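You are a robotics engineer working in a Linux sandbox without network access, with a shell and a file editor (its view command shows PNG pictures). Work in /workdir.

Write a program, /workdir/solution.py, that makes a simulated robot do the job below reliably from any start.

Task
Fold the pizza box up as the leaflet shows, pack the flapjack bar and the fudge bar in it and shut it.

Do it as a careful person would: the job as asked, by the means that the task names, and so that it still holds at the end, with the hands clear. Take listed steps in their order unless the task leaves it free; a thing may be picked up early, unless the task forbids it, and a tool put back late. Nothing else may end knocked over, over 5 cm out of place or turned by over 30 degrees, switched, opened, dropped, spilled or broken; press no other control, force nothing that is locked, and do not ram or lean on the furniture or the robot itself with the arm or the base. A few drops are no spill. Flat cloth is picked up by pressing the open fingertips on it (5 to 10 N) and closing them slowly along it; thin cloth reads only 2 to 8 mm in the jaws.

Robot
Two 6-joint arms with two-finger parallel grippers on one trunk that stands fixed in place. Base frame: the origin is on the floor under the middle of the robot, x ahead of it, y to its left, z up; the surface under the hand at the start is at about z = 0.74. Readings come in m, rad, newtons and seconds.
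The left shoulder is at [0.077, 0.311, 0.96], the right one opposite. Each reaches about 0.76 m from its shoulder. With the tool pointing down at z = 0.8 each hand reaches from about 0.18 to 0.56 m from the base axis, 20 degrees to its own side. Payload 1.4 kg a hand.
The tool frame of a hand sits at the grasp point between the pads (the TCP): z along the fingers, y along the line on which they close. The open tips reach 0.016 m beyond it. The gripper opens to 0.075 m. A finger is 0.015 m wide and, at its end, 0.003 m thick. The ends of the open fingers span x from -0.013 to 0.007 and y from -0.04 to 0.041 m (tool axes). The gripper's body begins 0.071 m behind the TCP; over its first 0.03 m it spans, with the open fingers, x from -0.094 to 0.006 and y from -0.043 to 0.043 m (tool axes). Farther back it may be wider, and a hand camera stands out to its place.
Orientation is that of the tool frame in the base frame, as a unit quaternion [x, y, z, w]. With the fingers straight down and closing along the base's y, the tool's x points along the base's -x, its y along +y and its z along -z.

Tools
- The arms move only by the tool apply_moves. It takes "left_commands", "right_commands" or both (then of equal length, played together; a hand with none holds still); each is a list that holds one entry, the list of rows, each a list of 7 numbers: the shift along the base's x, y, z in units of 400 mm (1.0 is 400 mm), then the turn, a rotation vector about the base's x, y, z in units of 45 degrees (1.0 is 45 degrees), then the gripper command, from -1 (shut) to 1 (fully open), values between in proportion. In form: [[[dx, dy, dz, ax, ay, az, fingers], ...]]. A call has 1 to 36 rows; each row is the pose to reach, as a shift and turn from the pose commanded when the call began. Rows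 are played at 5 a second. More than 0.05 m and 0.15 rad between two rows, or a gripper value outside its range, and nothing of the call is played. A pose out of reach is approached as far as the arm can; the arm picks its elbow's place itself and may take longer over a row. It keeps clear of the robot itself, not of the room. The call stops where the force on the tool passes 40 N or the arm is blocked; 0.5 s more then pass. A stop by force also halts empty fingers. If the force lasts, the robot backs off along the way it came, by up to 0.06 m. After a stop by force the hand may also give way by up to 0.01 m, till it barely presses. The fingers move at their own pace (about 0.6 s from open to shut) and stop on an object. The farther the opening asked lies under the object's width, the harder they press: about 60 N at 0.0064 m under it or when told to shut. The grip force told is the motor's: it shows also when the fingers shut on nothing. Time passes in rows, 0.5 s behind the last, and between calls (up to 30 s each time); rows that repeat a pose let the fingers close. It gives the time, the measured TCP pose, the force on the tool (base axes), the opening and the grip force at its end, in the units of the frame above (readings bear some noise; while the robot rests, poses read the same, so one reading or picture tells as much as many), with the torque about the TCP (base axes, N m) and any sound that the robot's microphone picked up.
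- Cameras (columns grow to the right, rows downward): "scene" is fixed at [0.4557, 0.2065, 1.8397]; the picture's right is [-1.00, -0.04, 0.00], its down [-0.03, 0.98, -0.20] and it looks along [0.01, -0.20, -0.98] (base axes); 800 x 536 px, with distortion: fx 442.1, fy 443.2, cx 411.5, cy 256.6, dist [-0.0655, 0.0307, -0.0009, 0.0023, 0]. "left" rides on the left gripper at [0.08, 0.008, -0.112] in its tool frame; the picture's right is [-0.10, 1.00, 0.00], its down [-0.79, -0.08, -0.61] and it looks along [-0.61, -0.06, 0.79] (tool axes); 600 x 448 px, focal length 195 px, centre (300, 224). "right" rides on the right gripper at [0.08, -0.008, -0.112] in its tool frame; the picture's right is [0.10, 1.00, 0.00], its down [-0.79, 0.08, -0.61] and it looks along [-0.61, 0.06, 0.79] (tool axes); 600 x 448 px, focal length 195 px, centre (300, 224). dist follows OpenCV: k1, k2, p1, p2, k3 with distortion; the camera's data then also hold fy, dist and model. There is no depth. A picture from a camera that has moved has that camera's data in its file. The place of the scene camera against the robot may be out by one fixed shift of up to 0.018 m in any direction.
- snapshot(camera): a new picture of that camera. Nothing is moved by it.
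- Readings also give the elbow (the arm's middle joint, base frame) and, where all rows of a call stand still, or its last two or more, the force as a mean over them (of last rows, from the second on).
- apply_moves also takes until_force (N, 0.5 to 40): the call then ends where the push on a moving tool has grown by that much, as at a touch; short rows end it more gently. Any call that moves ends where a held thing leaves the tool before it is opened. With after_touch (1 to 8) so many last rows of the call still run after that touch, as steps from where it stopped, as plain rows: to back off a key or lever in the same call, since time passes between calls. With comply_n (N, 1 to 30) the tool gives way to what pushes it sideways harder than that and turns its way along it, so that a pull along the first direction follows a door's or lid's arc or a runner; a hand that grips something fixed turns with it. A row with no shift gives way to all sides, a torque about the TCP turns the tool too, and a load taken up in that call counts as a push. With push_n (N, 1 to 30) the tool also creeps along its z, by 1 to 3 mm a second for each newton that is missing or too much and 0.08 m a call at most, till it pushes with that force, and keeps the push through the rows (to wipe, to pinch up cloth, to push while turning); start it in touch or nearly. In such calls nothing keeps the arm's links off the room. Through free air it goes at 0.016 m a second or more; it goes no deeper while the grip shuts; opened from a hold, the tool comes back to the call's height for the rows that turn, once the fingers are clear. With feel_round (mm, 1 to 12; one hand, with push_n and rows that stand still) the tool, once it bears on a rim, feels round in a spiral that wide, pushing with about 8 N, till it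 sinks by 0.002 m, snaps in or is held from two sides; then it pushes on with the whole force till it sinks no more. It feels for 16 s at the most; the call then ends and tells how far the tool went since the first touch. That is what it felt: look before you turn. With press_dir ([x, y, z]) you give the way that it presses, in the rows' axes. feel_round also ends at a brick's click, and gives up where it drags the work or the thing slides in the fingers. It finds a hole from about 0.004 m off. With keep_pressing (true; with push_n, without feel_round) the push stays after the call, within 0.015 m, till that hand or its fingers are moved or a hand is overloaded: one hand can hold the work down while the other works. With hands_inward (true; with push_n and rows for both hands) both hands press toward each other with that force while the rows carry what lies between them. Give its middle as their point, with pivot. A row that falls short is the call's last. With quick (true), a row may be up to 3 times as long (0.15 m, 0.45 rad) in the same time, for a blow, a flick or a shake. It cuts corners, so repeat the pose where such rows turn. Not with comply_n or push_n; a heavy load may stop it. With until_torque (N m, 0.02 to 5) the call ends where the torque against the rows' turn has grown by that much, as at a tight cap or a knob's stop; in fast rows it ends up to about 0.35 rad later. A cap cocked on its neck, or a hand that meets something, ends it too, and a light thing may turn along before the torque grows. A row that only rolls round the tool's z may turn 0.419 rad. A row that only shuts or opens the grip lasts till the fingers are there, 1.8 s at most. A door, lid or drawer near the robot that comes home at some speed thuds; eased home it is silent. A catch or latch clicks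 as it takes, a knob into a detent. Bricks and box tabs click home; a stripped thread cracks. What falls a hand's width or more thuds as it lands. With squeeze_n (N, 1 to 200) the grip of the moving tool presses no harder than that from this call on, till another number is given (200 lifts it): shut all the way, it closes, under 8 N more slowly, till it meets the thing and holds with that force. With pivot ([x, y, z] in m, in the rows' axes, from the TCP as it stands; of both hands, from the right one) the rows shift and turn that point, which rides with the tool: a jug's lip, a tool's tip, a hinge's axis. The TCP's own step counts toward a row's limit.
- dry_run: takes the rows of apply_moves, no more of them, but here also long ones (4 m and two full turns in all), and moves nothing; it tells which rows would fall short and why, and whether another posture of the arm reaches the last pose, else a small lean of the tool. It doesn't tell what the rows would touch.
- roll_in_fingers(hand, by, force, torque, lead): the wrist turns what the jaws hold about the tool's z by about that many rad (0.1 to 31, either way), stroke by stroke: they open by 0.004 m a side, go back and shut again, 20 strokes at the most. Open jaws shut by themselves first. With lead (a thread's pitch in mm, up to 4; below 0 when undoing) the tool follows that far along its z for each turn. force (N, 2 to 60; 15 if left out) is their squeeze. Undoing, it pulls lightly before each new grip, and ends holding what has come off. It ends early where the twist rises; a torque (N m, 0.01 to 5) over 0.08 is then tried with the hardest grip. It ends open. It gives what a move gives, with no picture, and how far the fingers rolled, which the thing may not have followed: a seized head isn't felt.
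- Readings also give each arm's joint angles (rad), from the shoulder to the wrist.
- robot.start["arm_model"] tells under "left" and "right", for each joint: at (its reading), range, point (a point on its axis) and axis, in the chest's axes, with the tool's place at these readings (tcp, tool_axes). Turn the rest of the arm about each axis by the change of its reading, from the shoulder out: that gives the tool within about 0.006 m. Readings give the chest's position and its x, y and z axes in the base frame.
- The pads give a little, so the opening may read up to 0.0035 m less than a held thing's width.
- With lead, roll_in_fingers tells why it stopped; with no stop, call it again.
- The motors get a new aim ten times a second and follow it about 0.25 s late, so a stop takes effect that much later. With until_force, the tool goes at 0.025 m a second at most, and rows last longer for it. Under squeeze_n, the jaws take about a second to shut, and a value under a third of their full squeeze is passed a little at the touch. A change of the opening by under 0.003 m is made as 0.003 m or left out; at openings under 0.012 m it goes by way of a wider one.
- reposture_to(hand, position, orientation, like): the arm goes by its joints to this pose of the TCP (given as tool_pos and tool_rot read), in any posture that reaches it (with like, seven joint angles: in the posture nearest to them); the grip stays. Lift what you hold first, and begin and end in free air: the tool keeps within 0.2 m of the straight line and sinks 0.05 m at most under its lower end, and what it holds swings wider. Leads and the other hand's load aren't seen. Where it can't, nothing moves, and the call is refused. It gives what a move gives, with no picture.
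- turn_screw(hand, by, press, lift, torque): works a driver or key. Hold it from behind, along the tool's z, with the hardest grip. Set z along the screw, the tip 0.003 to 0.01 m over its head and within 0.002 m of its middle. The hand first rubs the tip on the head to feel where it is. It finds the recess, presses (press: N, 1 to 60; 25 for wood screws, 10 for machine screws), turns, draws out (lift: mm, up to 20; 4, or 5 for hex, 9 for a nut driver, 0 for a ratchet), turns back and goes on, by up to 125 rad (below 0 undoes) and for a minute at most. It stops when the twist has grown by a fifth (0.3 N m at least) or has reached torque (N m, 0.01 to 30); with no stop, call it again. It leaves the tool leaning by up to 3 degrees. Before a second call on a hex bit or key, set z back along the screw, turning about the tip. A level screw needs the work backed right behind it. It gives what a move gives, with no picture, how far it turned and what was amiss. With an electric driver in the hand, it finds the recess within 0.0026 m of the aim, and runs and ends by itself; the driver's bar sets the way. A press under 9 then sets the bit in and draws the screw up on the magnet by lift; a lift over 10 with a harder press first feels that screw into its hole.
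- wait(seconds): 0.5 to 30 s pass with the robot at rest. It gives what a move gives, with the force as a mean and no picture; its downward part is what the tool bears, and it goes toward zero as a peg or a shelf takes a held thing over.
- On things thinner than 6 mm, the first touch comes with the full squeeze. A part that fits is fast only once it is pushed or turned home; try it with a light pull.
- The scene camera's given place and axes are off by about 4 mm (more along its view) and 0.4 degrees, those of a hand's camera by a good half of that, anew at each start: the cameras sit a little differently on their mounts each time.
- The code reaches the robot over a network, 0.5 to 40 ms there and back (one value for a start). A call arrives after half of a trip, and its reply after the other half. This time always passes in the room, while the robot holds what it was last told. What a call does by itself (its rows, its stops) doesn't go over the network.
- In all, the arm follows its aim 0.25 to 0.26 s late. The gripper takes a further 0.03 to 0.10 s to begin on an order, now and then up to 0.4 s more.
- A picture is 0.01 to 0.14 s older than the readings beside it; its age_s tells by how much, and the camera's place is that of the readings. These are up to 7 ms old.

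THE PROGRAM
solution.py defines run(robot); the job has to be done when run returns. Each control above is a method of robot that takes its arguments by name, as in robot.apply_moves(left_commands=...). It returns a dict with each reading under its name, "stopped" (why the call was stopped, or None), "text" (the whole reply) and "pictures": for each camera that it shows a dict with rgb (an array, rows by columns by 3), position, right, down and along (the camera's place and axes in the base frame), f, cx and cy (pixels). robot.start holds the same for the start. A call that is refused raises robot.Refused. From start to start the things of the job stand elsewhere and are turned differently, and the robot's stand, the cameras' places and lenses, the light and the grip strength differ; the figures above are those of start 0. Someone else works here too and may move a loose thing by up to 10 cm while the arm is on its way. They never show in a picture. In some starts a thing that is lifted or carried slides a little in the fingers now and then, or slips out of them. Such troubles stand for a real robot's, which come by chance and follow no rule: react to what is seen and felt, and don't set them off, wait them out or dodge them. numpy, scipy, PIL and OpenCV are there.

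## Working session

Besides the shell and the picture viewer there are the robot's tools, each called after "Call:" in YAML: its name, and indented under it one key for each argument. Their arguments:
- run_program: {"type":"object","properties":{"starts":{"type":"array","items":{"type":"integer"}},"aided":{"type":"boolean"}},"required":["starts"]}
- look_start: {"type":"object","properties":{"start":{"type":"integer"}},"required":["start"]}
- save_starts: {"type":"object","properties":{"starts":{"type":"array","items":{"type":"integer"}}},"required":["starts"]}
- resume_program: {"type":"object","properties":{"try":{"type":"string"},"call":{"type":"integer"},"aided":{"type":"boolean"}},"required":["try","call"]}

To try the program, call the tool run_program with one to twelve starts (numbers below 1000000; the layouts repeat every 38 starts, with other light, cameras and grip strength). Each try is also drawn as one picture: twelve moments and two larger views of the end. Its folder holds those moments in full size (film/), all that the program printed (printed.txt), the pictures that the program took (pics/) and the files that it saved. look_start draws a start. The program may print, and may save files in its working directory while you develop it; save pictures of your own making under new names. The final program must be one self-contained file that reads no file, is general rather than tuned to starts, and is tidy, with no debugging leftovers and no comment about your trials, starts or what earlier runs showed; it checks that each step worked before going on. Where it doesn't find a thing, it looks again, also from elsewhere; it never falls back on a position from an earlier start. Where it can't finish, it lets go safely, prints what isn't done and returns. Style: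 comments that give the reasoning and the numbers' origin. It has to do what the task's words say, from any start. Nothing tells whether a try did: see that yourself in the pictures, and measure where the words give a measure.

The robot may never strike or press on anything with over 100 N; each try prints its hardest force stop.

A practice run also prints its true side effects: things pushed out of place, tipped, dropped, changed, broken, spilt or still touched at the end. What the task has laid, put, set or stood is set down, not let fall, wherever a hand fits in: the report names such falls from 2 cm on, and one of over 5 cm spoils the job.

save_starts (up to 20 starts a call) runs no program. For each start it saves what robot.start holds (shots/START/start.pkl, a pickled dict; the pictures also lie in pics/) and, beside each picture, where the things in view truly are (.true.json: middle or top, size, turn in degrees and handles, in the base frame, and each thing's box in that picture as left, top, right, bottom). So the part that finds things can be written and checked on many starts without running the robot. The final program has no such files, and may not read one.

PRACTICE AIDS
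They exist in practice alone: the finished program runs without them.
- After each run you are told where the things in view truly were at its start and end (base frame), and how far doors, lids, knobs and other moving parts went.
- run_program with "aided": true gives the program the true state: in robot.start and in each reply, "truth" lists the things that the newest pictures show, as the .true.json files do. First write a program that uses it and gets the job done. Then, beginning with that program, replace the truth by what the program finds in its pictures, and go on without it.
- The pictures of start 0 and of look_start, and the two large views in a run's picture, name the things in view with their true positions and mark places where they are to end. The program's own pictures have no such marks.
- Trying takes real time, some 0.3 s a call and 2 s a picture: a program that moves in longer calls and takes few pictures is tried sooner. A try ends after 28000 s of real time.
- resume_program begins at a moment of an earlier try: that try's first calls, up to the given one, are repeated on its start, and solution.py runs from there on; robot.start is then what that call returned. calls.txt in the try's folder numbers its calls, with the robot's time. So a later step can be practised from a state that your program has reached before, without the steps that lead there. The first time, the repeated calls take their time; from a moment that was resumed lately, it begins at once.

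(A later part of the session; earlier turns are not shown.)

```bash
cd /workdir && sed -n 1350,1920p dev/final.py
```

```text
                     for hand, k, far, turned in re.findall(SHORT, self.last['text'])}
            end = min([len(out)] + [k for k, _, _ in short.values()])
            for hand in rows:
                before = out[end - 2][hand] if end > 1 else self.sent[hand]
                self.sent[hand] = out[end - 1][hand][:2]
                self.aim[hand] = out[end - 1][hand][2]
                p, R = self.read(hand)
                self.belief.moved(hand,
                                  np.linalg.norm(p - was[hand][0]) / 120
                                  + np.linalg.norm(rotvec(R @ was[hand][1].T)) / 0.7 + 0.03)
                if hand in short:
                    self.lost.add(hand)
                    (p, R), (_, far, turned) = self.sent[hand], short[hand]
                    self.sent[hand] = p + unit(before[0] - p) * far, turn(unit(rotvec(before[1] @ R.T)) * turned) @ R
            if self.last['stopped']:
                for hand in rows:
                    self.sent[hand] = self.read(hand)
                    self.halt(hand)
                at = re.search(r'row (\d+)', self.last['stopped'])
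                if not (again and at
                        and ('limit' in self.last['stopped']
                             or (carry_on and 'left the tool' in self.last['stopped']))):
                    return False
                again -= 1
                i = index[min(int(at.group(1)), len(index)) - 1]
            elif short:
                shortfalls += 1
                i = index[end - 1] + 1
                if shortfalls > 10 or max(far for _, far, _ in short.values()) > (25 if i == n else 50):
                    for hand in rows:
                        self.halt(hand)
                    raise Stuck('an arm cannot follow its way')
        if free:
            for hand in rows:
                if hand in self.lost or np.linalg.norm(self.read(hand)[0] - forward(hand, self.q[hand])[0]) > 25:
                    self.resync(hand)
                    continue
                e = np.clip(self.q[hand] - inverse(hand, *self.read(hand)), -0.02, 0.02)
                e[1:4] *= ramp(self.q[hand][2], 0.6, 1.0)
                self.bias[hand] += 0.25 * e
                self.friction[
                    hand] = np.clip(self.friction[hand] + 0.2 * e * self.lead[hand], 0.4 * FRICTION, 2 * FRICTION)
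        return True

    def halt(self, hand):
        """Take the pose where the hand has stopped as its aim."""
        grip = self.aim[hand].grip
        self.aim[hand] = self.here(hand)
        self.aim[hand].grip = grip
        self.q[hand] = inverse(hand, *self.read(hand))
        self.lead[hand] *= 0

    def note(self):
        """Count the clicks of tabs and the stops by force that the last reply tells of."""
        self.clicks += self.last['text'].count('click')
        self.overloads += 'limit' in (self.last['stopped'] or '')

    def wait(self, seconds):
        self.last = self.robot.wait(seconds=seconds)
        self.note()

    def go(self, hand, *poses, step=30.0, spin=6.0, **options):
        """Move a hand in straight lines through these poses."""
        return self.play({hand: self.path(hand, poses, step, spin)}, **options)

    def resync(self, hand):
        """After a stop the robot's commanded pose is unknown; a move by the joints sets it anew."""
        p, R, _ = self.row(hand, self.aim[hand])
        try:
            self.last = self.robot.reposture_to(
                hand=hand, position=(p / 1000).tolist(), orientation=Rotation.from_matrix(R).as_quat().tolist(),
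                like=list(self.last[hand + '_joint angles']))
        except self.robot.Refused:
            return
        self.sent[hand] = p, R
        self.lost.discard(hand)
        self.note()

    def berth(self, hand, q, width, card, other):
        """The clearance of an arm on its way, and of what it carries."""
        p, R, _, _ = forward(hand, q)
        room = self.clearance(arm_balls(hand, q, width), arm_balls(hand, self.belief.joints(hand, p, R, 1), width),
                              card, None, other)
        if hand not in self.cargo:
            return room
        P = p + self.cargo[hand] @ R.T
        return min(room, card.gaps(P).min() - 18, beyond(P, self.room.solids()).min() - 18, P[:, 2].min() - TABLE - 22,
                   self.room.on_table(P).min() + 8)

    def route(self, hand, goal, start=None):
        """Poses that lead by the joints to the goal, and how much they lack of 14 mm clearance. It tries the direct
        way, ways over higher poses, then random detours.
        """
        start = start or self.aim[hand]
        card = Card(self.belief.box())
        other = self.bulk(OTHER[hand])
        a, z, home = (inverse(hand, p.tcp, p.R) for p in (start, goal, rest_pose(hand)))

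        def raised(q, by):
            return q + np.array([0, -0.3, 0.05, 0.05, 0, 0]) * by

        def tucked(q):
            return np.r_[q[0], home[1:5], q[5]]

        vias = ([[], [raised((a + z) / 2, 0.5)]] + [[raised(a, k), raised(z, k)] for k in (0.35, 0.8, 1.4)]
                + [[raised(a, k), tucked(a), tucked(z), raised(z, k)] for k in (0, 0.4, 0.9)]
                + [[raised(a, k), home, raised(z, k)] for k in (0, 0.4, 0.9)])
        vias += [[z + (a - z) * DICE.uniform() + DICE.normal(size=6) * [0.1, 0.25, 0.3, 0.3, 0.15, 0.2]]
                 for _ in range(80)]
        best = -np.inf, None
        ends = [self.berth(hand, q, p.width, card, other) for q, p in ((a, start), (z, goal))]
        for via in vias:
            qs = [a]
            for q in via + [z]:
                n = int(max(abs(q - qs[-1]) / [0.07, 0.07, 0.09, 0.12, 0.12, 0.135])) + 1
                qs += list(np.linspace(qs[-1], q, n + 1)[1:])
            k = np.arange(len(qs))
            ws = start.width + (goal.width - start.width) * np.minimum(k / min(k[-1], 5), 1)
            need = np.minimum(14, np.minimum(ends[0] - 2 + 3 * k, ends[1] - 2 + 3 * k[::-1]))
            lack = np.inf
            for q, width, m in zip(qs, ws, need):
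                lack = min(lack, self.berth(hand, q, width, card, other) - m, 300 * joint_margin(q))
                if lack < best[0]:
                    break
            if lack > best[0]:
                best = lack, [pose_of(hand, q, width) for q, width in zip(qs[1:-1], ws[1:-1])] + [goal]
            if lack >= 0 or (via is vias[10] and best[0] > -6):
                break
        return best

    def at_rest(self, hand):
        return np.linalg.norm(self.aim[hand].tcp - rest_pose(hand).tcp) < 5

    def travel(self, hand, goal):
        """Move a hand through free air, sending the other one home first if that is in the way and holds nothing."""
        if hand in self.lost and self.here(hand).point(TIP)[2] > TABLE + 25:
            self.halt(hand)
            self.resync(hand)
        lack, poses = self.route(hand, goal)
        if lack < -14 and not self.at_rest(OTHER[hand]) and not self.aim[OTHER[hand]].force.any():
            self.play({OTHER[hand]: self.route(OTHER[hand], rest_pose(OTHER[hand]))[1]})
            lack, poses = self.route(hand, goal)
        if lack < -14:
            raise Stuck('no clear way for the %s arm' % hand)
        return self.play({hand: poses}, free=True, squeeze_n=200)

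    def look(self, name):
        """A new picture, with the arms and what they carry masked."""
        r = self.robot.snapshot(camera=name)
        view = self.belief.view(name, r['pictures'][name], None if name == 'scene' else self.read(name))
        view.room = self.room
        for hand in HANDS:
            view.hide(self.balls(hand, self.here(hand)), RADII * np.where(DEPTH > 200, 0.85, 1))
        for hand, P in self.cargo.items():
            view.hide(self.here(hand).tcp + P @ self.here(hand).R.T, np.full(len(P), 13))
        return view


def search(score, *ranges, draws=150):
    """The best arguments for score(): random draws from the ranges (lists are choices), then smaller and smaller steps
    from the best.
    """

    def draw():
        return [r[DICE.integers(len(r))] if isinstance(r, list) else DICE.uniform(*r) for r in ranges]

    def vary(near, size):
        return [x if isinstance(r, list) else float(np.clip(x + DICE.normal() * size * (r[1] - r[0]), *r))
                for x, r in zip(near, ranges)]

    found = sorted(((score(*x), x) for x in (draw() for _ in range(draws))), key=lambda f: -f[0])[:3]
    for k in range(draws):
        i = k % 3 if k < draws // 2 else int(np.argmax([f[0] for f in found]))
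        x = vary(found[i][1], 0.15 * (1 - k / draws) + 0.015)
        v = score(*x)
        if v > found[i][0]:
            found[i] = v, x
    return max(found, key=lambda f: f[0])


# --------------------------------------------------------------------------------------------- keeping track of the box

# The hand's camera in the tool's axes, and the directions in which its view passes over and beside the fingers.
CAMERA, GAZES = (np.array([80.0, 0, -112]),
                 np.array([unit(v) for v in ([-0.2, 0, 0.98], [-0.33, 0.4, 0.87], [-0.33, -0.4, 0.87])]))

# The reach in pixels of each round of a fit that may begin far off.
WIDE = 30, 20, 12, 8, 5, 4, 3


def place_of(box):
    return np.array([*box.centre[:2], azimuth(box.R[:, 0])])


def placed(box, place):
    return State([*place[:2], TABLE], rot(Z, place[2]), box.angles)


def way(a, b):
    """The change of place and heading from a to b."""
    return np.array([b[0] - a[0], b[1] - a[1], wrap(b[2] - a[2])])


def leaning(hand, p, tilt, side, roll):
    """Tool axes at p: fingers tilted away from the shoulder, tilted sideways, and rolled."""
    az = azimuth(p - shoulder(hand))
    return rot(heading(az), side) @ pointing(az, tilt, roll)


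def observe(body, camera, steady=True, options=({},)):
    """Take a picture and bring the belief up to date. Each option gives the ranges that some creases may now have; the
    one that fits best is taken. With `steady`, a box that has moved ends the step, whose plan no longer holds.
    """
    before = body.belief.box()
    view = body.look(camera)
    body.eye = view.p
    prior = body.belief
    prior.loosen(creases=0.7)
    found = []
    for wide in (False, True):
        for ranges in (*options, *(d for d in body.doubts if d not in options)):
            belief = copy.deepcopy(prior)
            for name, (low, high) in ranges.items():
                belief.expect(name, (low + high) / 2, (high - low) / 4.5 + 1)
            if wide:
                belief.loosen(place=15, yaw=5, creases=5)
            seen = belief.see(view, WIDE, tries=8) if wide else belief.see(view)
            found.append((view.score if seen else -1e6 * (1 + (seen is False)) - len(found), seen, belief))
            if seen and view.share > 0.88 and view.miss < 0.07 * view.count:
                break
        _, seen, body.belief = max(found, key=lambda f: f[0])
        if seen is not False:
            break
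    box = body.belief.box()
    if seen is False:
        raise Lost('the box is not as expected')
    if steady and np.linalg.norm(way(place_of(before), place_of(box)) * [1, 1, 3]) > 25:
        raise Stuck('the box has moved')
    if steady and max(abs(box.angles[n] - before.angles[n]) for n in HINGES) > 25:
        raise Stuck('a crease has given way')
    return box


def go_to_view(body, hand, target, rolls=(-100, 100), eyes=(), near=None):
    """Bring the hand's camera to where the target shows above the fingers, away from the places in `eyes`, or near a
    given one.
    """
    card = Card(body.belief.box())
    other = body.bulk(OTHER[hand])

    def pose(dx, dy, z, *lean):
        p = np.array([target[0] + dx, target[1] + dy, TABLE + z])
        return Pose(p, leaning(hand, p, *lean), OPEN)

    # From 220 mm the whole tray is in the picture, and a pixel is about a mm.
    def score(*x):
        aim = pose(*x)
        eye = aim.point(CAMERA)
        sight = (target - eye) @ aim.R
        off = np.degrees(np.arccos(min((GAZES[:1 if near is None else 3] @ unit(sight)).max(), 1)))
        novel = (min([np.linalg.norm(eye - e) for e in eyes] + [150]) if near is None
                 else -2 * np.linalg.norm(eye - near))
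        return (min(body.spare(hand, aim, card, None, other), 22) - 0.25 * max(off - 8, 0)
                - 0.5 * max(off - 16, 0) * (near is not None) - 0.04 * abs(np.linalg.norm(sight) - 220)
                - 0.05 * np.hypot(*x[3:5]) + 0.08 * novel)

    body.travel(hand, pose(*search(score, (-200, 200), (-200, 200), (70, 190), (-15, 45), (-25, 25), rolls)[1]))


def panel_middle(box, name):
    R, t = box.frames()[name]
    return t + R[:, :2] @ OUTLINES[NAMES.index(name)].mean(0)


def review(body, hand):
    """See which of the outcomes (options as for observe) a step has had; look from elsewhere while a crease is unclear.
    """
    options = body.outcomes or ({},)
    body.belief.loosen(place=6, yaw=2, creases=1.5)
    eyes = []
    box = observe(body, hand, False, options)
    body.outcomes = ()
    for _ in range(4):
        unsure = [n for n in options[0] if body.belief.doubt(n) > (4 if len(eyes) < 2 else 7) and n != 'top']
        if not unsure:
            break
        eyes.append(body.eye)
        go_to_view(body, hand, panel_middle(box, max(unsure, key=body.belief.doubt)), eyes=eyes)
        box = observe(body, hand, False)
    return box


def take_stock(body):
    """See what has come of a step that was broken off."""
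    target = panel_middle(body.belief.box(), next(iter(body.outcomes[0]), 'base'))
    hand = 'left' if target[1] > 0 else 'right'
    body.travel(OTHER[hand], rest_pose(OTHER[hand]))
    go_to_view(body, hand, target)
    body.belief.loosen(place=10, yaw=4)
    review(body, hand)


def scene_views(body):
    """Pictures of the scene camera, with the arms swung further aside each time, as they may hide what is looked for.
    """
    for swing in (20, 65, -10):
        for hand in HANDS:
            pose = rest_pose(hand, swing)
            if np.linalg.norm(body.aim[hand].tcp - pose.tcp) > 5:
                body.go(hand, pose, free=True)
        yield body.look('scene')


def calibrate(body, hands=HANDS):
    """Two pictures of the box with the wrist rolled either way tell a hand's errors from its camera's."""
    views = []
    for hand in hands:
        for rolls in ((-75, -30), (30, 75)):
            box = body.belief.box()
            go_to_view(body, hand, box.centre + box.R[:, 0] * (50 if hand == 'left' else -60), rolls)
            views.append(body.look(hand))
            body.belief.see(views[-1], WIDE, tries=10)
        body.travel(hand, rest_pose(hand))
    return views


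def survey(body):
    """Find the blank, the bars, the leaflet and the table's edge."""
    # Each thing, with a score that only a full view of it reaches.
    finders = {'blank': (0.6, lambda view: find_box(view, body.belief.box(), np.arange(0, 360, 8))),
               'leaflet': (0.9, find_leaflet),
               **{name: (0.5, lambda view, name=name: find_bar(view, name)) for name in BARS}}
    found = {name: (-np.inf,) for name in finders}
    views = []
    # The search is centred on the ground that both arms reach.
    body.belief.locate((400, -130, 0), 30)
    for view in scene_views(body):
        views.append(view)
        for name, (enough, find) in finders.items():
            if found[name][0] < enough:
                found[name] = max(found[name], find(view))
        if all(found[name][0] >= finders[name][0] for name in finders):
            break
    views += [body.look(hand) for hand in HANDS]
    if found['blank'][0] < 0.15:
        found['blank'] = max(map(finders['blank'][1], views[-2:]))
    if found['blank'][0] < 0.15:
        raise Stuck('the blank was not found')
    body.belief.locate(found['blank'][1:], 8)
    body.room = Room(find_edge(views)[1:], found['leaflet'][1:],
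                     {name: found[name][1:] for name in BARS if found[name][0] > 0.25})
    body.belief.see(views[-3])
    views = views[:-2] + calibrate(body)
    body.room.edge = find_edge(views)[1:]
    # Now that the scene camera's own error is known, the bars are placed again.
    for name in list(body.room.bars):
        body.room.bars[name] = max(
            find_bar(body.belief.view('scene', view.picture, None), name) for view in views if view.name == 'scene')[1:]


def refind(body):
    """With the arms out of the way, find the box wherever it has got to, then see it from near."""
    box = body.belief.box()
    best = (-np.inf,)
    for view in scene_views(body):
        for ranges in (*(body.outcomes or [{}]), *body.doubts):
            guess = box.copy()
            guess.angles.update({n: np.mean(r) for n, r in ranges.items()})
            best = max(best, (*find_box(view, guess, place_of(box)[2] + np.arange(-48, 49, 8)), ranges),
                       key=lambda f: f[0])
        if best[0] > 0.5:
            break
    for n, free in zip(HINGES, body.belief.free):
        low, high = best[4].get(n, (box.angles[n] - 7, box.angles[n] + 7))
        if free and abs(low + high) > 6:
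            body.belief.expect(n, (low + high) / 2, (high - low) / 4.5 + 1)
    if best[0] > 0.1:
        body.belief.locate(best[1:4], 8)
    calibrate(body, ['right'])


# -------------------------------------------------------------------------------------------------------------- creases

# Card springs back: a crease gives 12 degrees without a trace, and keeps about 65 % of what goes beyond. So every wall
# is folded well past the angle at which it is to stay.
KEEP, GIVE = 0.65, 12.0

# For each flap: the crease it turns about, its length, and where along the crease the fingers may go.
FLAPS = {'side+': ('side+', 53.0, (-70, 70)),
         'side-': ('side-', 53.0, (-70, 70)),
         'wing+': ('wing+', 45.3, (-285, -208)),
         'wing-': ('wing-', 45.3, (-285, -208)),
         'flap': ('flap', 44.9, (-52, 52)),
         'inner': ('top', 59.2, (-24, 24)),
         'front': ('front', 59.0, (-60, 60))}


def crease_frame(box, name, along=0):
    """A point of the crease, and the direction across it, away from the parent panel."""
    parent, p, d, _ = PANELS[name]
    R, t = box.frames()[parent]
    d = np.array([*d, 0.0])
    p = np.array([*p, 0.0]) + abs(d[[1, 0, 2]]) * along
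    return t + R @ p, R @ d


def with_angles(box, angles):
    box = box.copy()
    box.angles.update(angles)
    return box


def bent(name, angle):
    """The crease angles of a flap bent this far. The inner wall turns about two creases, which share the angle."""
    return {'top': angle / 2, 'inner': angle / 2} if name == 'inner' else {name: angle}


def bend(box, name):
    return box.angles['top'] + box.angles['inner'] if name == 'inner' else box.angles[name]


def arc(r, degrees):
    """A point at this distance and angle in a plane."""
    return r * heading(degrees)[:2]


class Jaws:
    """A hand whose jaws close across a level crease. Places are (out from the crease, up from the card's middle); lean
    > 0 tips the hand the way the flap folds.
    """

    def __init__(self, box, crease, hand, sign, along, pitch):
        self.hand, self.sign = hand, sign
        self.p, out = crease_frame(box, crease, along)
        self.out = unit(out * [1, 1, 0])
        self.axis = cross(self.out, Z)
        self.p[2] = TABLE + THICK / 2
        y = self.out * sign
        self.R = rot(y, pitch) @ np.array([cross(y, -Z), y, -Z]).T
        # The fingers are 10 mm wide at their ends; the corner that is lower does the work.
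        self.tip = TIP - X * 10 * ramp(self.R[2, 0], -0.1, 0.1)

    def pose(self, which, place, lean, width, force=(0, 0), grip=None):
        """which: -1 puts the inner fingertip at the place, 1 the outer one, 0 the point between them."""
        return Pose(self.p + self.out * place[0] + Z * place[1], rot(self.axis, lean) @ self.R, width,
                    self.tip + Y * which * self.sign * width / 2, self.out * force[0] + Z * force[1], grip)

    def pin(self, d, lean, width, press=0, grip=None, up=0, both=False):
        """The inner fingertip on the card, d inside the crease; with `both`, the jaws' middle is what presses."""
        return self.pose(both - 1, [-d, THICK / 2 + up] + arc(both * width / 2, lean), lean, width, (0, -press), grip)

    def place(self, p):
        return np.array([(p - self.p) @ self.out, p[2] - self.p[2]])


def rate(body, hand, keys, other=None):
    """The worth of a hand's key poses: their least clearance, which counts for little beyond 12 mm."""
    m = np.inf
    for pose, card, touch in keys:
        m = min(m, body.spare(hand, pose, card, touch, other))
        if m < -15:
            return m
    return min(m, 12) + 0.1 * min(m, 40)


# ----------------------------------------------------------------------------------------- folding a flap with one hand

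# At the first lean the outer fingertip is on the table and the inner one on the card (2.6 mm over a 68 mm gap). At the
# second, the hand's body is about to meet the card.
FLAT_LEAN, MOST_LEAN = -2.2, 46.0

# Below this angle no finger gets under a flap, and it has to be caught by its edge.
LOW = 10


def pinch_steps(length, d, start, goal, lean0=0.0):
    """(flap angle, lean of the hand, opening) while one fingertip pins the card d inside the crease and the other
    carries the flap's edge round.
    """
    out = []
    pin = np.array([-d, THICK / 2])
    lean = lean0
    for angle in np.r_[np.arange(start, goal, 1.0), goal]:
        edge = arc(length, angle) - pin
        bearing, far = azimuth(edge), np.linalg.norm(edge)
        if not out:
            overlap = far * np.sin(np.radians(bearing - lean0))
        # The pads are too grippy for the edge to slide on them early on, so the hand leans along with it. Later it
        # leans only as far as keeps the inner finger out of the flap's way.
        stuck = bearing - np.degrees(np.arcsin(min(overlap / far, 1)))
        lean = max(lean,
                   min(max(min(stuck, lean + 1) if angle - lean < 58 else lean0, angle - 78 if angle > 78 else lean0),
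                       MOST_LEAN))
        if lean >= MOST_LEAN and angle - lean < 40:
            out.append((angle, lean, out[-1][2]))
            break
        width = max(far * np.cos(np.radians(bearing - lean)) + THICK / 2 * abs(np.sin(np.radians(angle - lean))), 0)
        if angle > 90 + lean:
            width = (d * np.sin(np.radians(angle)) + THICK) / np.sin(np.radians(angle - lean))
        out.append((angle, lean, width))
    return np.array(out)


def farthest(name):
    """How far inside the crease the pinning fingertip may stand, so that the jaws still span the flap."""
    return {'inner': 28, 'side+': 36, 'side-': 36}.get(name, 40)


def plan_pinch(body, box, name, draws=100):
    """The best (hand, way round, place along the crease, pitch) for a pinch. The table has to be under both fingertips.
    """
    crease, length, span = FLAPS[name]
    now = bend(box, name)
    touch = (name, crease, PANELS[crease][0]) + ('fear+', 'fear-') * (name == 'inner')
    cards = [Card(with_angles(box, bent(name, a))) for a in (now, max(now, 45), 135)]

    def score(hand, sign, along, pitch):
        jaws = Jaws(box, crease, hand, sign, along, pitch)
        d = OPEN - 7 - length
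        keys = [(jaws.pin(d, MOST_LEAN, 62, 21), cards[1], touch), (jaws.pin(6, FLAT_LEAN, OPEN, 27), cards[0], touch),
                (jaws.pin(20, 0, OPEN, up=70), cards[0], touch),
                (jaws.pin(farthest(name), MOST_LEAN, 20, 21), cards[2], touch)]
        if name == 'inner':
            keys = [(jaws.pin(10, 42, 60, 21), cards[1], touch), *keys[1:3]]
        return (rate(body, hand, keys) - 0.12 * abs(pitch) - abs(along - np.mean(span)) * 0.02
                + min(body.room.on_table(jaws.p - jaws.out * 15) - 25, 0)
                + 0.2 * (now < LOW) * min(body.room.on_table(jaws.p + jaws.out * length) - 10, 0))

    return search(score, list(HANDS), [1, -1], span, (-40, 40), draws=draws)


def rest_angle(peak_angle):
    """The angle at which a crease comes to rest after it has been folded this far."""
    return KEEP * (peak_angle - GIVE)


def pinch_pass(body, name, how, goal, squeeze, hold, firmness):
    """Fold the flap toward `goal` once and let it go. Returns how far it can have gone."""
    crease, length, _ = FLAPS[name]
    box = body.belief.box()
    jaws = Jaws(box, crease, *how)
    hand = jaws.hand
    now = max(bend(box, name), 0)
    low = now < LOW
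    lean = FLAT_LEAN
    d = 6 if low else min(OPEN - 7 - length * np.cos(np.radians(now)), farthest(name))
    steps = pinch_steps(length, d, now, goal, lean)
    w0 = min(steps[0, 2] + (11 if low else 14), OPEN)
    # The pinning fingertip has to bear the squeeze by friction; 21 to 24 N does that, and stays clear of the 40 N stop.
    high = length * np.sin(np.radians(now)) + 12
    above = jaws.pin(d, lean, w0, up=high)
    press = firmness * (24 if low else 21)
    if (np.linalg.norm(body.aim[hand].point(above.at) - above.point()) > 60
            or np.trace(body.aim[hand].R.T @ above.R) < 2.8):
        body.travel(hand, jaws.pin(d, lean, w0, up=high + 20))
    body.go(hand, above, step=15, free=True, squeeze_n=200)
    off = (above.point() - body.here(hand).point(above.at)) * [0.7, 0.7, 0]

    def down(width, force, grip=None):
        return jaws.pin(d, FLAT_LEAN, width, force, grip, -3, low).but(off, grip=grip)

    # Come down, press, and close on the flap's edge. An opening 20 mm under the flap's width keeps the squeeze on as it
    # rises.
    rows = body.path(hand, [down(w0, 0)], step=12)
    rows += rows[-1:] + between(rows[-1], down(w0, press + 3 * low), 12)
    rows += rows[-1:]
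    rows += between(rows[-1], down(steps[0, 2], press + 3 * low, steps[0, 2] - 20), 2.7)
    rows += rows[-1:] * 3
    caught = True
    # The opening now tells whether the edge was caught, and exactly where the inner fingertip stands.
    if low:
```

```bash
cd /workdir && sed -n 1920,2520p dev/final.py
```

```text
    if low:
        body.play({hand: rows}, again=2, squeeze_n=squeeze)
        rows = []
        caught = body.width(hand) > length - 9 and body.last[hand + '_finger_force'] > 5
        if caught:
            d = max(body.width(hand) + 1 - length, 1)
            steps = pinch_steps(length, d, now, goal, lean)
    if caught:
        elbow = [inverse(hand, pose.tcp, pose.R)[2] for pose in (jaws.pin(d, lean, width) for _, lean, width in steps)]
        # Space the rows so that neither the lean, the opening nor the elbow outruns the others.
        t = np.r_[0,
                  np.cumsum(np.max([abs(np.diff(steps[:, 1])) / np.where(steps[1:, 1] < (22 if low else 8), 3.5, 6),
                                    abs(np.diff(steps[:, 2])) / 4, abs(np.diff(elbow)) / 0.07],
                                   0))
                  + 1e-6]
        for k in np.linspace(0, t[-1], int(t[-1]) + 2)[1:]:
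            angle, lean, width = (np.interp(k, t, steps[:, i]) for i in range(3))
            grip = max(width - 20 + 12 * ramp(angle, 100, 135), 0)
            rows.append(jaws.pin(d, lean, width, press, grip, up=-3 - lean / 12).but(off * low, grip=grip))
        body.play({hand: rows}, again=2, carry_on=steps[-1, 0] > 100, squeeze_n=squeeze)
        if body.last[hand + '_finger_force'] > 3 or steps[-1, 0] > 100:
            body.wait(hold)
    high = max(high, length * np.sin(np.radians(min(rest_angle(steps[-1, 0] + 20), 90))) + 14)
    # Open before easing the press, or the flap would drag the box along as it springs back.
    body.go(hand, jaws.pin(d, lean, OPEN, press * 0.5), jaws.pin(d, lean * 0.6 * (not low), OPEN, 3),
            jaws.pin(d, 0, OPEN, up=high), step=15, spin=8, squeeze_n=200, again=1, carry_on=True)
    return steps[-1, 0] + (8 if low else 25) if caught else 25


def fold_flap(body, name, plan, least, most):
    """Pinch the flap up, further each time, until it rests at `least` degrees or the card has slid out of good reach.
    """

    def spread(low, high):
        low, high = low - 4, max(high, low + 5)
        top = 0.2 * (low + high)
        return {name: (low - top, high - top), 'top': (top - 3, top + 3)} if name == 'inner' else {name: (low, high)}

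    room, how = plan
    hand = how[0]
    make_way(body, OTHER[hand])
    let_go(body, hand)
    body.travel(hand,
                Jaws(body.belief.box(), FLAPS[name][0],
                     *how).pin(15, 0, OPEN, up=30 + 40 * (name == 'inner' or bend(body.belief.box(), name) > 15)))
    box = observe(body, hand)
    overloads = body.overloads
    for _ in range(5):
        now = bend(box, name)
        firmness = max(1 - 0.06 * (body.overloads - overloads), 0.65)
        if (now >= least
                or body.spare(hand, Jaws(box, FLAPS[name][0], *how).pin(6, FLAT_LEAN, OPEN, 27), Card(box), NAMES)
                < min(room - 8, -2)):
            return
        # The jaws span only so much: each pass leaves the flap steeper, so that the next can pin further in and fold
        # further. The first needs most force, as it pushes nearly along the card.
        goal, squeeze, hold = (50, 17, 2) if now < LOW else (70, 10, 2) if now < 22 else (145, 11, 2 if now < 38 else 4)
        body.outcomes = (spread(now, rest_angle(goal + 25)),)
        body.outcomes = (
            spread(now, rest_angle(pinch_pass(body, name, how, min(goal, most), squeeze, hold, firmness))),)
        box = review(body, hand)


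# ------------------------------------------------------------------------------------------------ holding the card down

# A patch to press on: range of u, range of v, height. This one is the top of the rolled front wall.
RIM = (89, 89), (-55, 55), 52


def hold_pose(box, hand, u, v, z, tilt, side, roll, up=0, press=0):
    """Shut fingertips on the card, or a little apart on the front wall's rim, which then lies between them."""
    p = box.centre + box.R @ [u, v, THICK]
    R = leaning(hand, p, tilt, side, roll)
    return Pose(p + Z * (z + up), R, 3 * (z > 0), TIP - X * 10 * ramp(R[2, 0], -0.1, 0.1), -Z * press)


def plan_hold(body, box, hand, patch, cards, other, draws=100, press=18):
    """The best way for a hand to press somewhere on the patch (range of u, range of v, height). A hold that it has
    already is kept if it will do.
    """
    *spans, z = patch
    touch = ('front', 'top', 'inner', 'fear+', 'fear-', 'flap') if z else ('base', 'back', 'lid', 'front')

    def score(u, v, *lean):
        pose = hold_pose(box, hand, u, v, z, *lean, press=press)
        m = rate(body, hand, [(pose, cards[0], touch)], other)
        tilt = np.hypot(*lean[:2])
        if m > -15:
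            m = min(m,
                    rate(body, hand,
                         [(pose, c, touch) for c in cards[1:]]
                         + [(pose.but(Z * (35 if z else 65), force=(0, 0, 0)), cards[0], ())],
                         other if z else None))
        return (m - 0.05 * tilt - 0.25 * max(tilt - 24, 0) - 0.01 * abs(lean[2]) - 0.02 * abs(v - np.mean(spans[1]))
                + min(body.room.on_table(pose.point()) - 20, 0))

    now = body.holding.get(hand)
    if now and now[2] == z and all(lo <= x <= hi for x, (lo, hi) in zip(now, spans)) and score(*now[:2], *now[3:]) > 4:
        return score(*now[:2], *now[3:]), now
    value, (u, v, *lean) = search(score, *spans, (-30, 40), (-30, 30), (-100, 100), draws=2 * draws)
    return value, [u, v, z, *lean]


def best_pair(body, box, options, draws):
    """The best way to share the work: (score, working hand's arguments, holding hand's). Each option is a plan for the
    working hand: its score, its arguments, its key poses from where the work begins, and the patch to be held.
    """
    best = -np.inf, None, None
    for value, how, keys, patch in sorted(options, key=lambda f: -f[0] - 2 * (OTHER[f[1][0]] in body.holding)):
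        if value < -15 and best[1] is None:
            best = value, how, None
        if value < max(best[0], -15) or best[0] > 10:
            continue
        hand = how[0]
        q0, q1 = (inverse(hand, p.tcp, p.R) for p in (rest_pose(hand), keys[0][0]))
        other = np.r_[body.bulk(hand, *(k[0] for k in keys)),
                      obstacle(*(arm_balls(hand, q0 + (q1 - q0) * t, OPEN) for t in (0.4, 0.7)))]
        held = plan_hold(body, box, OTHER[hand], patch, list(dict.fromkeys(k[1] for k in keys)), other, draws)
        best = max(best, (min(value, held[0] + 3), how, held[1]), key=lambda f: f[0])
    return best


def let_go(body, hand):
    if hand not in body.holding:
        return
    mate = OTHER[hand]
    pose = body.aim[hand].but(force=(0, 0, 0))
    up = pose.but(Z * 65)
    if apart(body.balls(hand, up), body.bulk(mate)) < 20:
        body.travel(mate, rest_pose(mate))
    del body.holding[hand]
    body.go(hand, pose, up, step=20)


def come_clear(body):
    """End all pushing, and lift both hands off the work together, so that neither gets in the other's way; then draw
    them apart.
    """
    body.holding = {}
    eased = {}
    for hand in HANDS:
        pose = body.here(hand)
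        eased[hand] = pose.but(width=max(pose.width, 20))
    lift = max(TABLE + 85 - min(pose.point(TIP)[2] for pose in eased.values()), 0)
    near = apart(body.balls('left'), body.bulk('right')) < 60
    raised = {hand: pose.but(Z * lift) for hand, pose in eased.items()
              if near or (lift > 10 and pose.point(TIP)[2] < TABLE + 75)}
    parted = {hand: pose.but(unit((shoulder(hand) - pose.tcp) * [1, 1, 0]) * 55) for hand, pose in raised.items()
              if near}
    for poses in ({hand: eased[hand] for hand in raised}, raised, parted):
        with suppress(Stuck):
            if poses:
                body.play({hand: body.path(hand, [pose], step=14) for hand, pose in poses.items()}, squeeze_n=200,
                          again=1, carry_on=True)


def make_way(body, hand):
    let_go(body, hand)
    if not body.at_rest(hand):
        body.travel(hand, rest_pose(hand))


def take_hold(body, hand, how):
    """Have the other hand hold the box for hand h. 18 N on the card gives 10 N of friction, twice what a fold takes."""
    mate = OTHER[hand]
    let_go(body, hand)
    if body.holding.get(mate) == how:
        return
    make_way(body, hand)
    let_go(body, mate)
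    rim = how[2] > 0
    body.travel(mate, hold_pose(body.belief.box(), mate, *how, up=35 if rim else 65))
    box = observe(body, mate)
    over = hold_pose(box, mate, *how, up=7)
    shift = follow(body, mate, [over], step=14, most=10)
    if rim:
        shift = settle(body, mate, over, shift, most=10)
    pose = hold_pose(box, mate, *how, press=14 if rim else 18).but(shift * [1, 1, 0])
    body.holding[mate] = how
    body.go(mate, pose, pose, pose, again=1)


def follow(body, hand, poses, shift=None, step=9, most=25, **options):
    """Go through the poses, aiming off by `shift`; return the shift that also makes up for the error now left."""
    shift = np.zeros(3) if shift is None else shift
    body.go(hand, *(p.but(shift, grip=p.grip) for p in poses), step=step, again=1, carry_on=True, **options)
    error = poses[-1].point() - body.here(hand).point(poses[-1].at)
    body.error = error
    shift = shift + 0.9 * error
    return shift * min(1, most / np.linalg.norm(shift))


def settle(body, hand, pose, shift, times=2, **options):
    """Aim again at a pose while the hand is more than 2.5 mm off it."""
    for _ in range(times):
        if np.linalg.norm(body.error) > 2.5:
            shift = follow(body, hand, [pose, pose], shift, **options)
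    return shift


# ---------------------------------------------------------------------------------------- folding a flap with two hands

def scoop_pose(jaws, L, angle, start, lean, gap=0, force=(0, 0), width=34):
    """The outer pad behind a flap that stood at `start`: the flap's edge bears on the pad until the flap is the steeper
    of the two, then the fingertip bears on the flap. `force` is (toward the crease, round it).
    """
    face = max(angle, 90 + lean)
    overlap = np.interp(angle, [35, 80], [min(L * np.sin(np.radians(start)) + THICK / 2, 14), 14])
    tip = (arc(L, angle) - arc(overlap, face)
           + arc(THICK / 2 * np.cos(np.radians(face - angle)) + 3 * ramp(angle, 95, 150), face - 90))
    return jaws.pose(1, tip + [gap, 0], lean, width, arc(-force[0], angle) + arc(force[1], angle + 90))


def plan_scoop(body, box, name, goal, draws=100):
    """Plans for either hand on each third of the flap, with a hold close by on the panel that carries it."""
    crease, length, span = FLAPS[name]
    now = box.angles[name]
    cards = [Card(with_angles(box, {name: a})) for a in (now, min(goal, 100), goal)]
    touch = name, PANELS[name][0]

    def keys(hand, sign, along, pitch, lean):
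        jaws = Jaws(box, crease, hand, sign, along, pitch)
        first = scoop_pose(jaws, length, now, now, lean, gap=9)
        return [(first.but(Z * 45), cards[0], ()), (first, cards[0], touch),
                (scoop_pose(jaws, length, min(goal, 100), now, lean), cards[1], touch),
                (scoop_pose(jaws, length, goal, now, lean), cards[2], touch)]

    def plan(hand, part):
        def score(sign, along, pitch, lean):
            return (rate(body, hand, keys(hand, sign, along, pitch, lean)) - 0.06 * abs(pitch) - 0.05 * abs(lean + 12)
                    - 0.2 * max(45 - now + lean, 0))

        value, how = search(score, [1, -1], part, (-40, 40), (-30, 15), draws=draws // 2)
        lo, hi = (-75, 125 if box.angles['front'] < 5 else 60) if name[0] == 's' else (-290, -165)
        return value, [hand] + how, keys(hand, *how), ((max(how[1] - reach, lo), min(how[1] + reach, hi)), (-68, 68), 0)

    cuts = np.linspace(*span, 4)
    reach = 110 if name[0] == 's' else 60
    return best_pair(body, box, [plan(hand, tuple(cuts[i:i + 2])) for hand in HANDS for i in range(3)], draws)


def scoop(body, name, plan, goal, force=0, seconds=5):
    """Push a flap that stands ajar round to `goal` and keep it there, while the other hand holds the box."""
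    _, (*how, lean), hold = plan
    hand = how[0]
    crease, length, _ = FLAPS[name]
    take_hold(body, hand, hold)
    box = body.belief.box()
    now = box.angles[name]
    body.travel(hand, scoop_pose(Jaws(box, crease, *how), length, now, now, lean, gap=9).but(Z * 45))
    box = observe(body, hand)
    jaws = Jaws(box, crease, *how)
    begin = now = max(box.angles[name], 0)
    free = min(goal, 130)

    def pose(a, **k):
        return scoop_pose(jaws, length, a, now, lean, **k)

    def pushing(a):
        return pose(a,
                    force=(np.interp(a, [25, 60], [2, 0]),
                           np.interp(a, [0, 90, 150], [1, 2.5, 4]) * min(0.3 + (a - now) / 40, 1)))

    # A side wall that is pressed far over bends its ears back against the floor.
    ears = [n for n in HINGES if PANELS[n][0] == name]
    stood = {name: (max(now - 5, 20), 105)}
    body.outcomes = ({**stood, **{n: (box.angles[n] - 6, box.angles[n] + 6) for n in ears}},
                     {**stood, **dict.fromkeys(ears, (-50, 8))})[:1 + bool(force)]
    shift = follow(body, hand, [pose(now, gap=9)], step=14)
    for end in ([85] if begin < 70 < 95 < free else []) + [free]:
        rows = [pushing(a) for a in np.linspace(begin, end, int(abs(end - begin) / 8) + 2)]
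        shift = follow(body, hand, rows, shift * 0.7, most=12)
        begin = end
    # Beyond 130 degrees the push turns downward. With `force` it is raised step by step until the fingertip is down.
    if goal > free:
        rows = [pushing(a) for a in np.linspace(free, goal, 4)[1:]]
        if force:
            rows = [rows[0].but(shift * [1, 1, 0], force=-jaws.out * 4.5 - Z * 4)]
            for down in range(8, force + 1, 4):
                aim = pose(goal).but(shift * [1, 1, 0], force=-jaws.out * 7 - Z * down)
                body.go(hand, *rows, aim, aim, step=6, again=1)
                rows = []
                if body.here(hand).point(aim.at)[2] < aim.point()[2] + 1:
                    break
        else:
            settle(body, hand, rows[-1], follow(body, hand, rows, shift * 0.7, step=6, most=12), most=14)
    # Card creeps, so a fold that is held for some seconds keeps more.
    body.wait(seconds)
    back = min(max(rest_angle(goal), now), 85)
    body.go(hand, *[pose(a, force=(0, (a - 100) / 15)) for a in (130, 105) if a < goal], pose(back, gap=6),
            pose(back, gap=6).but(Z * 50), step=14, again=1, carry_on=True)
    review(body, hand)


# ------------------------------------------------------------------------------------------------------------- the ears

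SHUT_BALLS = BALLS[BALLS[:, 4] != 0]

# The ears are 60 mm long; they are pushed at three quarters of that.
EAR_ARM = 45.0


def ear_touch(box, name, angle, hand, tilt, side, roll, low, twist, lead):
    """Shut fingers against the outer face of an ear: the fingertip's place, the tool's axes, the way to push, and where
    on the ear they bear (from its crease, above the side's).
    """
    end, flank = 1 if name[0] == 'f' else -1, 1 if name[-1] == '+' else -1
    F, t = with_angles(box, {name: angle}).frames()[name]
    push = unit(F[:, 2] * [1, 1, 0])
    R = (rot(cross(push, Z), lead) @ rot(Z, end * flank * twist * (70 - angle))
         @ leaning(hand, box.centre + box.R @ [88.2 * end, 86.6 * flank, 0], tilt, side, roll))
    L = (SHUT_BALLS[:, :3] - TIP + 4 * X) @ R.T @ F
    r = SHUT_BALLS[:, 3]
    along, up = EAR_ARM + end * L[:, 0], low + flank * L[:, 1]
    deep = np.where((along < 60 + 0.7 * r) & (up < 51 + 0.7 * r), L[:, 2] + r, -99)
    i = deep.argmax()
    soft = np.exp((deep - deep[i]) / 1.5)
    return (t + F @ [(88.2 + EAR_ARM) * end, (86.6 + low) * flank, -deep[i] - THICK / 2], R, push,
            soft @ along / soft.sum(), soft @ up / soft.sum(), deep[i])


def ear_pose(box, name, angle, *how, gap=0, up=0, push=0):
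    """The pose for ear_touch(), `gap` off the ear and never nearer than 12 mm to the table."""
    p, R, normal = ear_touch(box, name, angle, *how)[:3]
    p[2] = max(p[2], TABLE + 12)
    return Pose(p - normal * gap + Z * up, R, 0, TIP - 4 * X, normal * push)


def plan_ear(body, box, name, goal=142, draws=100):
    """The best hand, lean and way of bearing on an ear, and the hold for the other hand."""
    touch = name, 'base', 'back', 'front'
    start = box.angles[name]
    stages = [a for a in (15, 65, 110, goal) if a > start]
    cards = [Card(with_angles(box, {name: a})) for a in (start, *stages)]

    def keys(*how):
        return [(ear_pose(box, name, start, *how, gap=9, up=60), cards[0], ()),
                (ear_pose(box, name, start, *how, gap=4), cards[0], touch),
                *((ear_pose(box, name, a, *how), c, touch) for a, c in zip(stages, cards[1:]))]

    def tipping(*how):
        """A push high on the ear and near its crease tips the side wall. Early in the sweep that jams the ear's corner
        on the floor, late it bends the wall back out.
        """
        bear = np.array([ear_touch(box, name, a, *how)[3:] for a in (max(start, 10), 130)])
        return ([16 * (start < 45), 6] @ np.maximum(bear[:, 1] / np.maximum(bear[:, 0], 10) - 0.45, 0)
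                + 0.25 * np.maximum(bear[:, 2] - 12, 0).sum())

    def plan(hand):
        score, how = search(lambda *x: rate(body, hand, keys(hand, *x)) - tipping(hand, *x) - 0.04 * np.hypot(*x[:2]),
                            (-20, 45), (-35, 35), (-100, 100), (11, 28), (0, 0.9), (0, 25), draws=draws * 3 // 2)
        return (score, [hand] + how, keys(hand, *how),
                RIM if box.angles['front'] > 60 else ((-125, 60) if name[0] == 'f' else (-60, 125), (-65, 65), 0))

    return best_pair(body, box, [plan(hand) for hand in HANDS], draws)


def fold_ear(body, name, plan, goal, seconds):
    """Sweep an ear round to `goal` with shut fingers, while the other hand holds the box."""
    _, how, hold = plan
    hand = how[0]
    side = PANELS[name][0]
    take_hold(body, hand, hold)
    box = body.belief.box()
    body.travel(hand, ear_pose(box, name, box.angles[name], *how, gap=9, up=60))
    box = observe(body, hand)
    start = last = box.angles[name]

    def pose(a, **k):
        return ear_pose(box, name, a, *how, **k)

    body.outcomes = ({name: (start - 10, 125),
                      **({} if body.locked else {side: (box.angles[side] - 13, box.angles[side] + 5)})},)
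    shift = follow(body, hand, [pose(start, gap=9, up=60), pose(start, gap=9, up=3)], step=14, most=10)
    for end in (a for a in (50, goal) if a > start):
        rows = [pose(a, push=0.5 + 1.5 * max(a, 0) / 140, up=np.interp(a, [0, 70, 140], [0, 4, -1]))
                for a in np.linspace(last, end, int((end - last) / 10) + 2)]
        shift = follow(body, hand, rows, shift * 0.7, step=15, most=10)
        last = end
        # A hand this far behind has jammed on something; pushing on would tear at the wall.
        if np.linalg.norm(body.error) > 22:
            break
    else:
        settle(body, hand, rows[-1], shift, most=12)
        body.wait(seconds)
    back = min(last - 45, 80)
    body.go(hand, *(pose(a, push=1) for a in (140, 120, 100) if a < last - 10), pose(back, gap=3, up=3),
            pose(back, gap=3, up=62), step=14, again=1, carry_on=True)
    review(body, hand)


# ------------------------------------------------------------------------------------------------------- the front wall

def curled(total):
    """The three creases of the front as the inner wall goes round."""
    # The two creases of the narrow top give first, as they lie nearest to the push; the front wall follows.
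    front = np.interp(total, [35, 70, 110, 150, 180, 210, 270], [0, 10, 42, 72, 82, 87, 90])
    top = min(0.52 * (total - front), 90)
    return {'front': front, 'top': top, 'inner': total - front - top}


def curl_pose(jaws, total, scoop, gap=0):
    """The inner fingertip behind the inner wall, until that has come up and leans over the ears."""
    a = curled(total)
    under = max(total, 104 + scoop)
    tip = (arc(53, a['front']) + arc(6.9, a['front'] + a['top']) + arc(52.3, total)
           - arc(np.interp(total, [80, 125], [24, 20]), under)
           + arc(np.interp(total, [100, 170], [3.5, 1.3]), under - 90))
    if tip[1] < 0.5:
        tip += arc((0.5 - tip[1]) / np.sin(np.radians(under)), under)
    force = [np.interp(total, [30, 70, 110, 148], v) for v in ([0, -3, -3, -2.5], [0, 1.2, -0.3, -2])]
    return jaws.pose(-1, tip + [gap, 0], np.interp(total, [85, 140], [scoop, -15]),
                     np.interp(total, [100, 150], [0, 62]), force)


# For each total angle of the front's creases: the inner fingertip's place (out, up), the opening, and the force (out,
# up).
OVER = {158: (-35, 76, 62, -3, -2), 168: (-28, 68, 62, 0.5, -3), 183: (-27, 58, 55, 1, -5), 205: (-30, 45, 40, 1, -6)}


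def over_pose(jaws, total):
    """The fingertip slides out along the inner wall for a long lever, then draws the front wall back off the ears,
    which it would jam, and presses down.
    """
    out, up, width, *force = OVER[total]
    return jaws.pose(-1, (out, up), -15, width, force)


# The angles once the tabs are in their slots, and the ranges of (front, top, inner) in which an unlocked front may be
# left.
ROLLED = {'front': 90, 'top': 82, 'inner': 97, 'side+': 89, 'side-': 89, 'fear+': 90, 'fear-': 90}
UNROLLED = (((84, 94), (73, 83), (95, 105)), ((74, 92), (25, 55), (85, 120)), ((38, 66), (10, 22), (20, 85)),
            ((10, 40), (8, 18), (15, 55)))


def plan_press(body, box, hand, other, draws=100):
    """A pose for pressing the rolled wall's tabs into their slots."""
    box = with_angles(box, ROLLED)
    return plan_hold(body, box, hand, ((88, 88), (-68, 68), 52), [Card(box)], other, draws, 26)


def curled_up(box):
    """Whether the inner wall has been folded over by an earlier go."""
    return bend(box, 'inner') > 75


def wedged(box):
    """Whether the inner wall already hangs between the side walls."""
    return box.angles['front'] > 75 and box.angles['front'] + bend(box, 'inner') > 215


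def plan_roll(body, box, draws=100):
    """The fingers work beside the middle, where the hand that presses the tabs home has room next to them."""
    touch = 'front', 'top', 'inner', 'fear+', 'fear-'
    cards = [Card(box)] + [Card(with_angles(box, curled(a))) for a in (110, 158, 205, 270)]

    def keys(hand, sign, along, pitch, scoop):
        jaws = Jaws(box, 'front', hand, sign, along, pitch)
        first = roll_start(jaws, box, scoop)
        poses = (curl_pose(jaws, 110, scoop), cover_pose(jaws, scoop, 60) if curled_up(box) else over_pose(jaws, 158),
                 over_pose(jaws, 205), jaws.pose(1, (1.3, 16), 0, 35))
        return ([(first.but(Z * 50), cards[0], ()), (first, cards[0], touch)]
                + [(pose, c, touch) for pose, c in zip(poses, cards[1:])][int(curled_up(box)):])

    def plan(hand, span):
        def worth(sign, along, pitch, scoop):
            return (rate(body, hand, keys(hand, sign, along, pitch, scoop))
                    - 0.1 * abs(pitch + 20 * sign * np.sign(along)) - 0.1 * (scoop + 40) - 0.08 * (45 - abs(along)))

        score, how = search(worth, [1, -1], span, (-40, 40), (-40, -22), draws=draws * 2 // 3)
        if score > -15:
            score = min(score,
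                        plan_press(body, box, OTHER[hand],
                                   body.bulk(hand, Jaws(box, 'front', hand, *how[:3]).pose(0, (-3, 10), 0, 9)),
                                   draws // 2)[0]
                        + 3)
        return score, [hand] + how, keys(hand, *how), ((-42, 10), (-65, 65), 0)

    return best_pair(body, box, [plan(hand, span) for hand in HANDS for span in ((-45, -20), (20, 45))], draws)


def upright_pose(jaws, front, start, scoop, **options):
    """The outer pad stands the front wall up; the curled inner wall, 58 mm long, passes between the jaws."""
    return scoop_pose(jaws, 53, front, start, max(scoop, -28), width=70, **options)


def cover_pose(jaws, scoop, width):
    """With the outer pad on the upright front wall, the hand leans out until the inner fingertip is above the inner
    wall's edge.
    """
    return jaws.pose(1, (1.3, 42), scoop, width, (-2, 0))


def roll_start(jaws, box, scoop):
    """Where the fingers begin: before the inner wall's edge, or astride the front if an earlier go has left it curled.
    """
    if curled_up(box):
        return upright_pose(jaws, box.angles['front'], box.angles['front'], scoop, gap=16)
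    if box.angles['front'] < 30:
        return curl_pose(jaws, box.angles['front'] + bend(box, 'inner'), scoop, gap=18).but(force=(0, 0, 0))
    return curl_pose(jaws, 118, scoop, gap=18).but(force=(0, 0, 0))


def roll_over(body, plan):
    """Carry the inner wall's edge up, over the ears and down, then seat its tabs."""
    _, (*how, lean), hold = plan
    hand = how[0]
    take_hold(body, hand, hold)
    box = body.belief.box()
    body.travel(hand, roll_start(Jaws(box, 'front', *how), box, lean).but(Z * 50))
    box = observe(body, hand)
    jaws = Jaws(box, 'front', *how)
    last = min(box.angles['front'] + bend(box, 'inner'), 118)
    clicks = max(body.clicks + 1, 2)
    loose = {n: (72, 92) for n in ROLLED if n[-1] in '+-'}
    body.outcomes = tuple({**dict(zip(('front', 'top', 'inner'), ranges)), **loose} for ranges in UNROLLED)
    shift = follow(body, hand, [roll_start(jaws, box, lean)], step=14)
    if curled_up(box):
        now = box.angles['front']
        shift = follow(body, hand, [upright_pose(jaws, a, now, lean, force=(0, 2)) for a in np.linspace(now, 90, 7)],
                       shift * 0.7, step=5, most=12, squeeze_n=20)
        shift = follow(body, hand, [cover_pose(jaws, lean, width) for width in (70, 70, 60, 50, 50)], shift * 0.7,
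                       step=5, most=12)
    else:
        for a in (a for a in (80, 115, 140) if a > last):
            shift = follow(body, hand, [curl_pose(jaws, t, lean) for t in np.linspace(last, a, 6)[1:]], shift * 0.7,
                           step=8 if a < 100 else 4, most=12, squeeze_n=20)
            last = a
        pose = over_pose(jaws, 158)
        shift = settle(body, hand, pose, follow(body, hand, [pose, pose], shift * 0.7, step=4, most=16), 1, most=16)
        shift -= jaws.out * (shift @ jaws.out)
    for a in (168, 183, 205)[2 * curled_up(box):]:
        shift = follow(body, hand, [over_pose(jaws, a)] * 2, shift * 0.7, step=3, most=12)
    # The wall hasn't gone down with the fingertip: its edge rests on an ear.
    if body.error[2] < -7:
        body.go(hand, *[body.aim[hand].but(force=jaws.out * 5 - Z * 14)] * 3, step=3, again=1, carry_on=True)
    heard = body.clicks
    close_wall(body, hand, jaws, shift * [1, 1, 0])
    if body.width(hand) < 5:
        body.outcomes = body.outcomes[2:]
    # Each of the two tabs clicks as it takes. Without both clicks the picture has to show the wall fully turned in.
    try:
        seat_tabs(body, hand, jaws, clicks)
    finally:
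        if body.clicks >= heard + 2:
            body.locked = True
            body.belief.fix(ROLLED)
            body.outcomes = ({},)
    body.go(hand, *[body.here(hand).but(width=26 if body.locked else 60)] * 2, squeeze_n=200, again=1, carry_on=True)
    come_clear(body)
    make_way(body, OTHER[hand])
    box = review(body, hand)
    if body.clicks >= 2 and box.angles['front'] + bend(box, 'inner') > 258:
        body.locked = True
        body.belief.fix(ROLLED)


def close_wall(body, hand, jaws, shift):
    """Work the jaws down over the double wall and squeeze it, in turns. Fingertips on the floor would jam, so they are
    lifted off it first.
    """
    for down in (10, 16, 22):
        wedge = [jaws.pose(1, (1.3, z), lean, 35, (-1, -down * part)).but(shift)
                 for z, lean, part in ((34, -10, 0.5), (22, -5, 1), (16, 0, 1), (16, 0, 1))]
        body.go(hand, *wedge, step=4, again=3, carry_on=True, squeeze_n=20)
        deep = jaws.place(body.here(hand).point(jaws.tip))[1] < 20
        if deep:
            body.go(hand, *[jaws.pose(1, (1.3, 16), 0, 35).but(shift / 2)] * 3, again=1, carry_on=True)
        body.go(hand, *[jaws.pose(1, (1.3, 16), 0, 9, (0, 0 if deep else -6)).but(shift / 2, grip=0)] * 6, step=5,
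                again=2, carry_on=True, squeeze_n=55)
        # Two walls with the ears between them are about 9 mm thick.
        if body.width(hand) < 13:
            break


def seat_tabs(body, hand, jaws, clicks):
    """Squeeze the double wall until the tabs are over their slots, and have the other hand press them in."""
    if not 5 < body.width(hand) < 16:
        return
    mate = OTHER[hand]
    clamp = jaws.pose(0, (jaws.place(body.here(hand).point(jaws.tip))[0], 10), 0, 9, (0, -8))
    for n, a in ROLLED.items():
        body.belief.expect(n, a, 2)
    body.go(hand, clamp, clamp, clamp, again=1, carry_on=True, squeeze_n=200)
    pose = body.aim[mate].but(force=(0, 0, 0))
    del body.holding[mate]
    body.go(mate, pose, pose.but(Z * 65), step=20)
    _, how = plan_press(body, body.belief.box(), mate, body.bulk(hand), 200)
    body.belief.loosen(place=5, yaw=1.5)
    body.travel(mate, hold_pose(body.belief.box(), mate, *how, up=35))
    box = observe(body, mate, steady=False)
    u = 88.0
    for _ in range(5):
        over = hold_pose(box, mate, u, *how[1:], up=7)
        shift = settle(body, mate, over, follow(body, mate, [over], step=14, most=10), most=10) * [1, 1, 0]
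        for force in (15, 30):
            pose = hold_pose(box, mate, u, *how[1:], press=force).but(shift)
            body.go(mate, pose, pose, pose, again=2, carry_on=True)
            if body.here(mate).point(pose.at)[2] < TABLE + 40:
                break
        # A fingertip that has slid off inside the wall is aimed further out next time, else further in.
```

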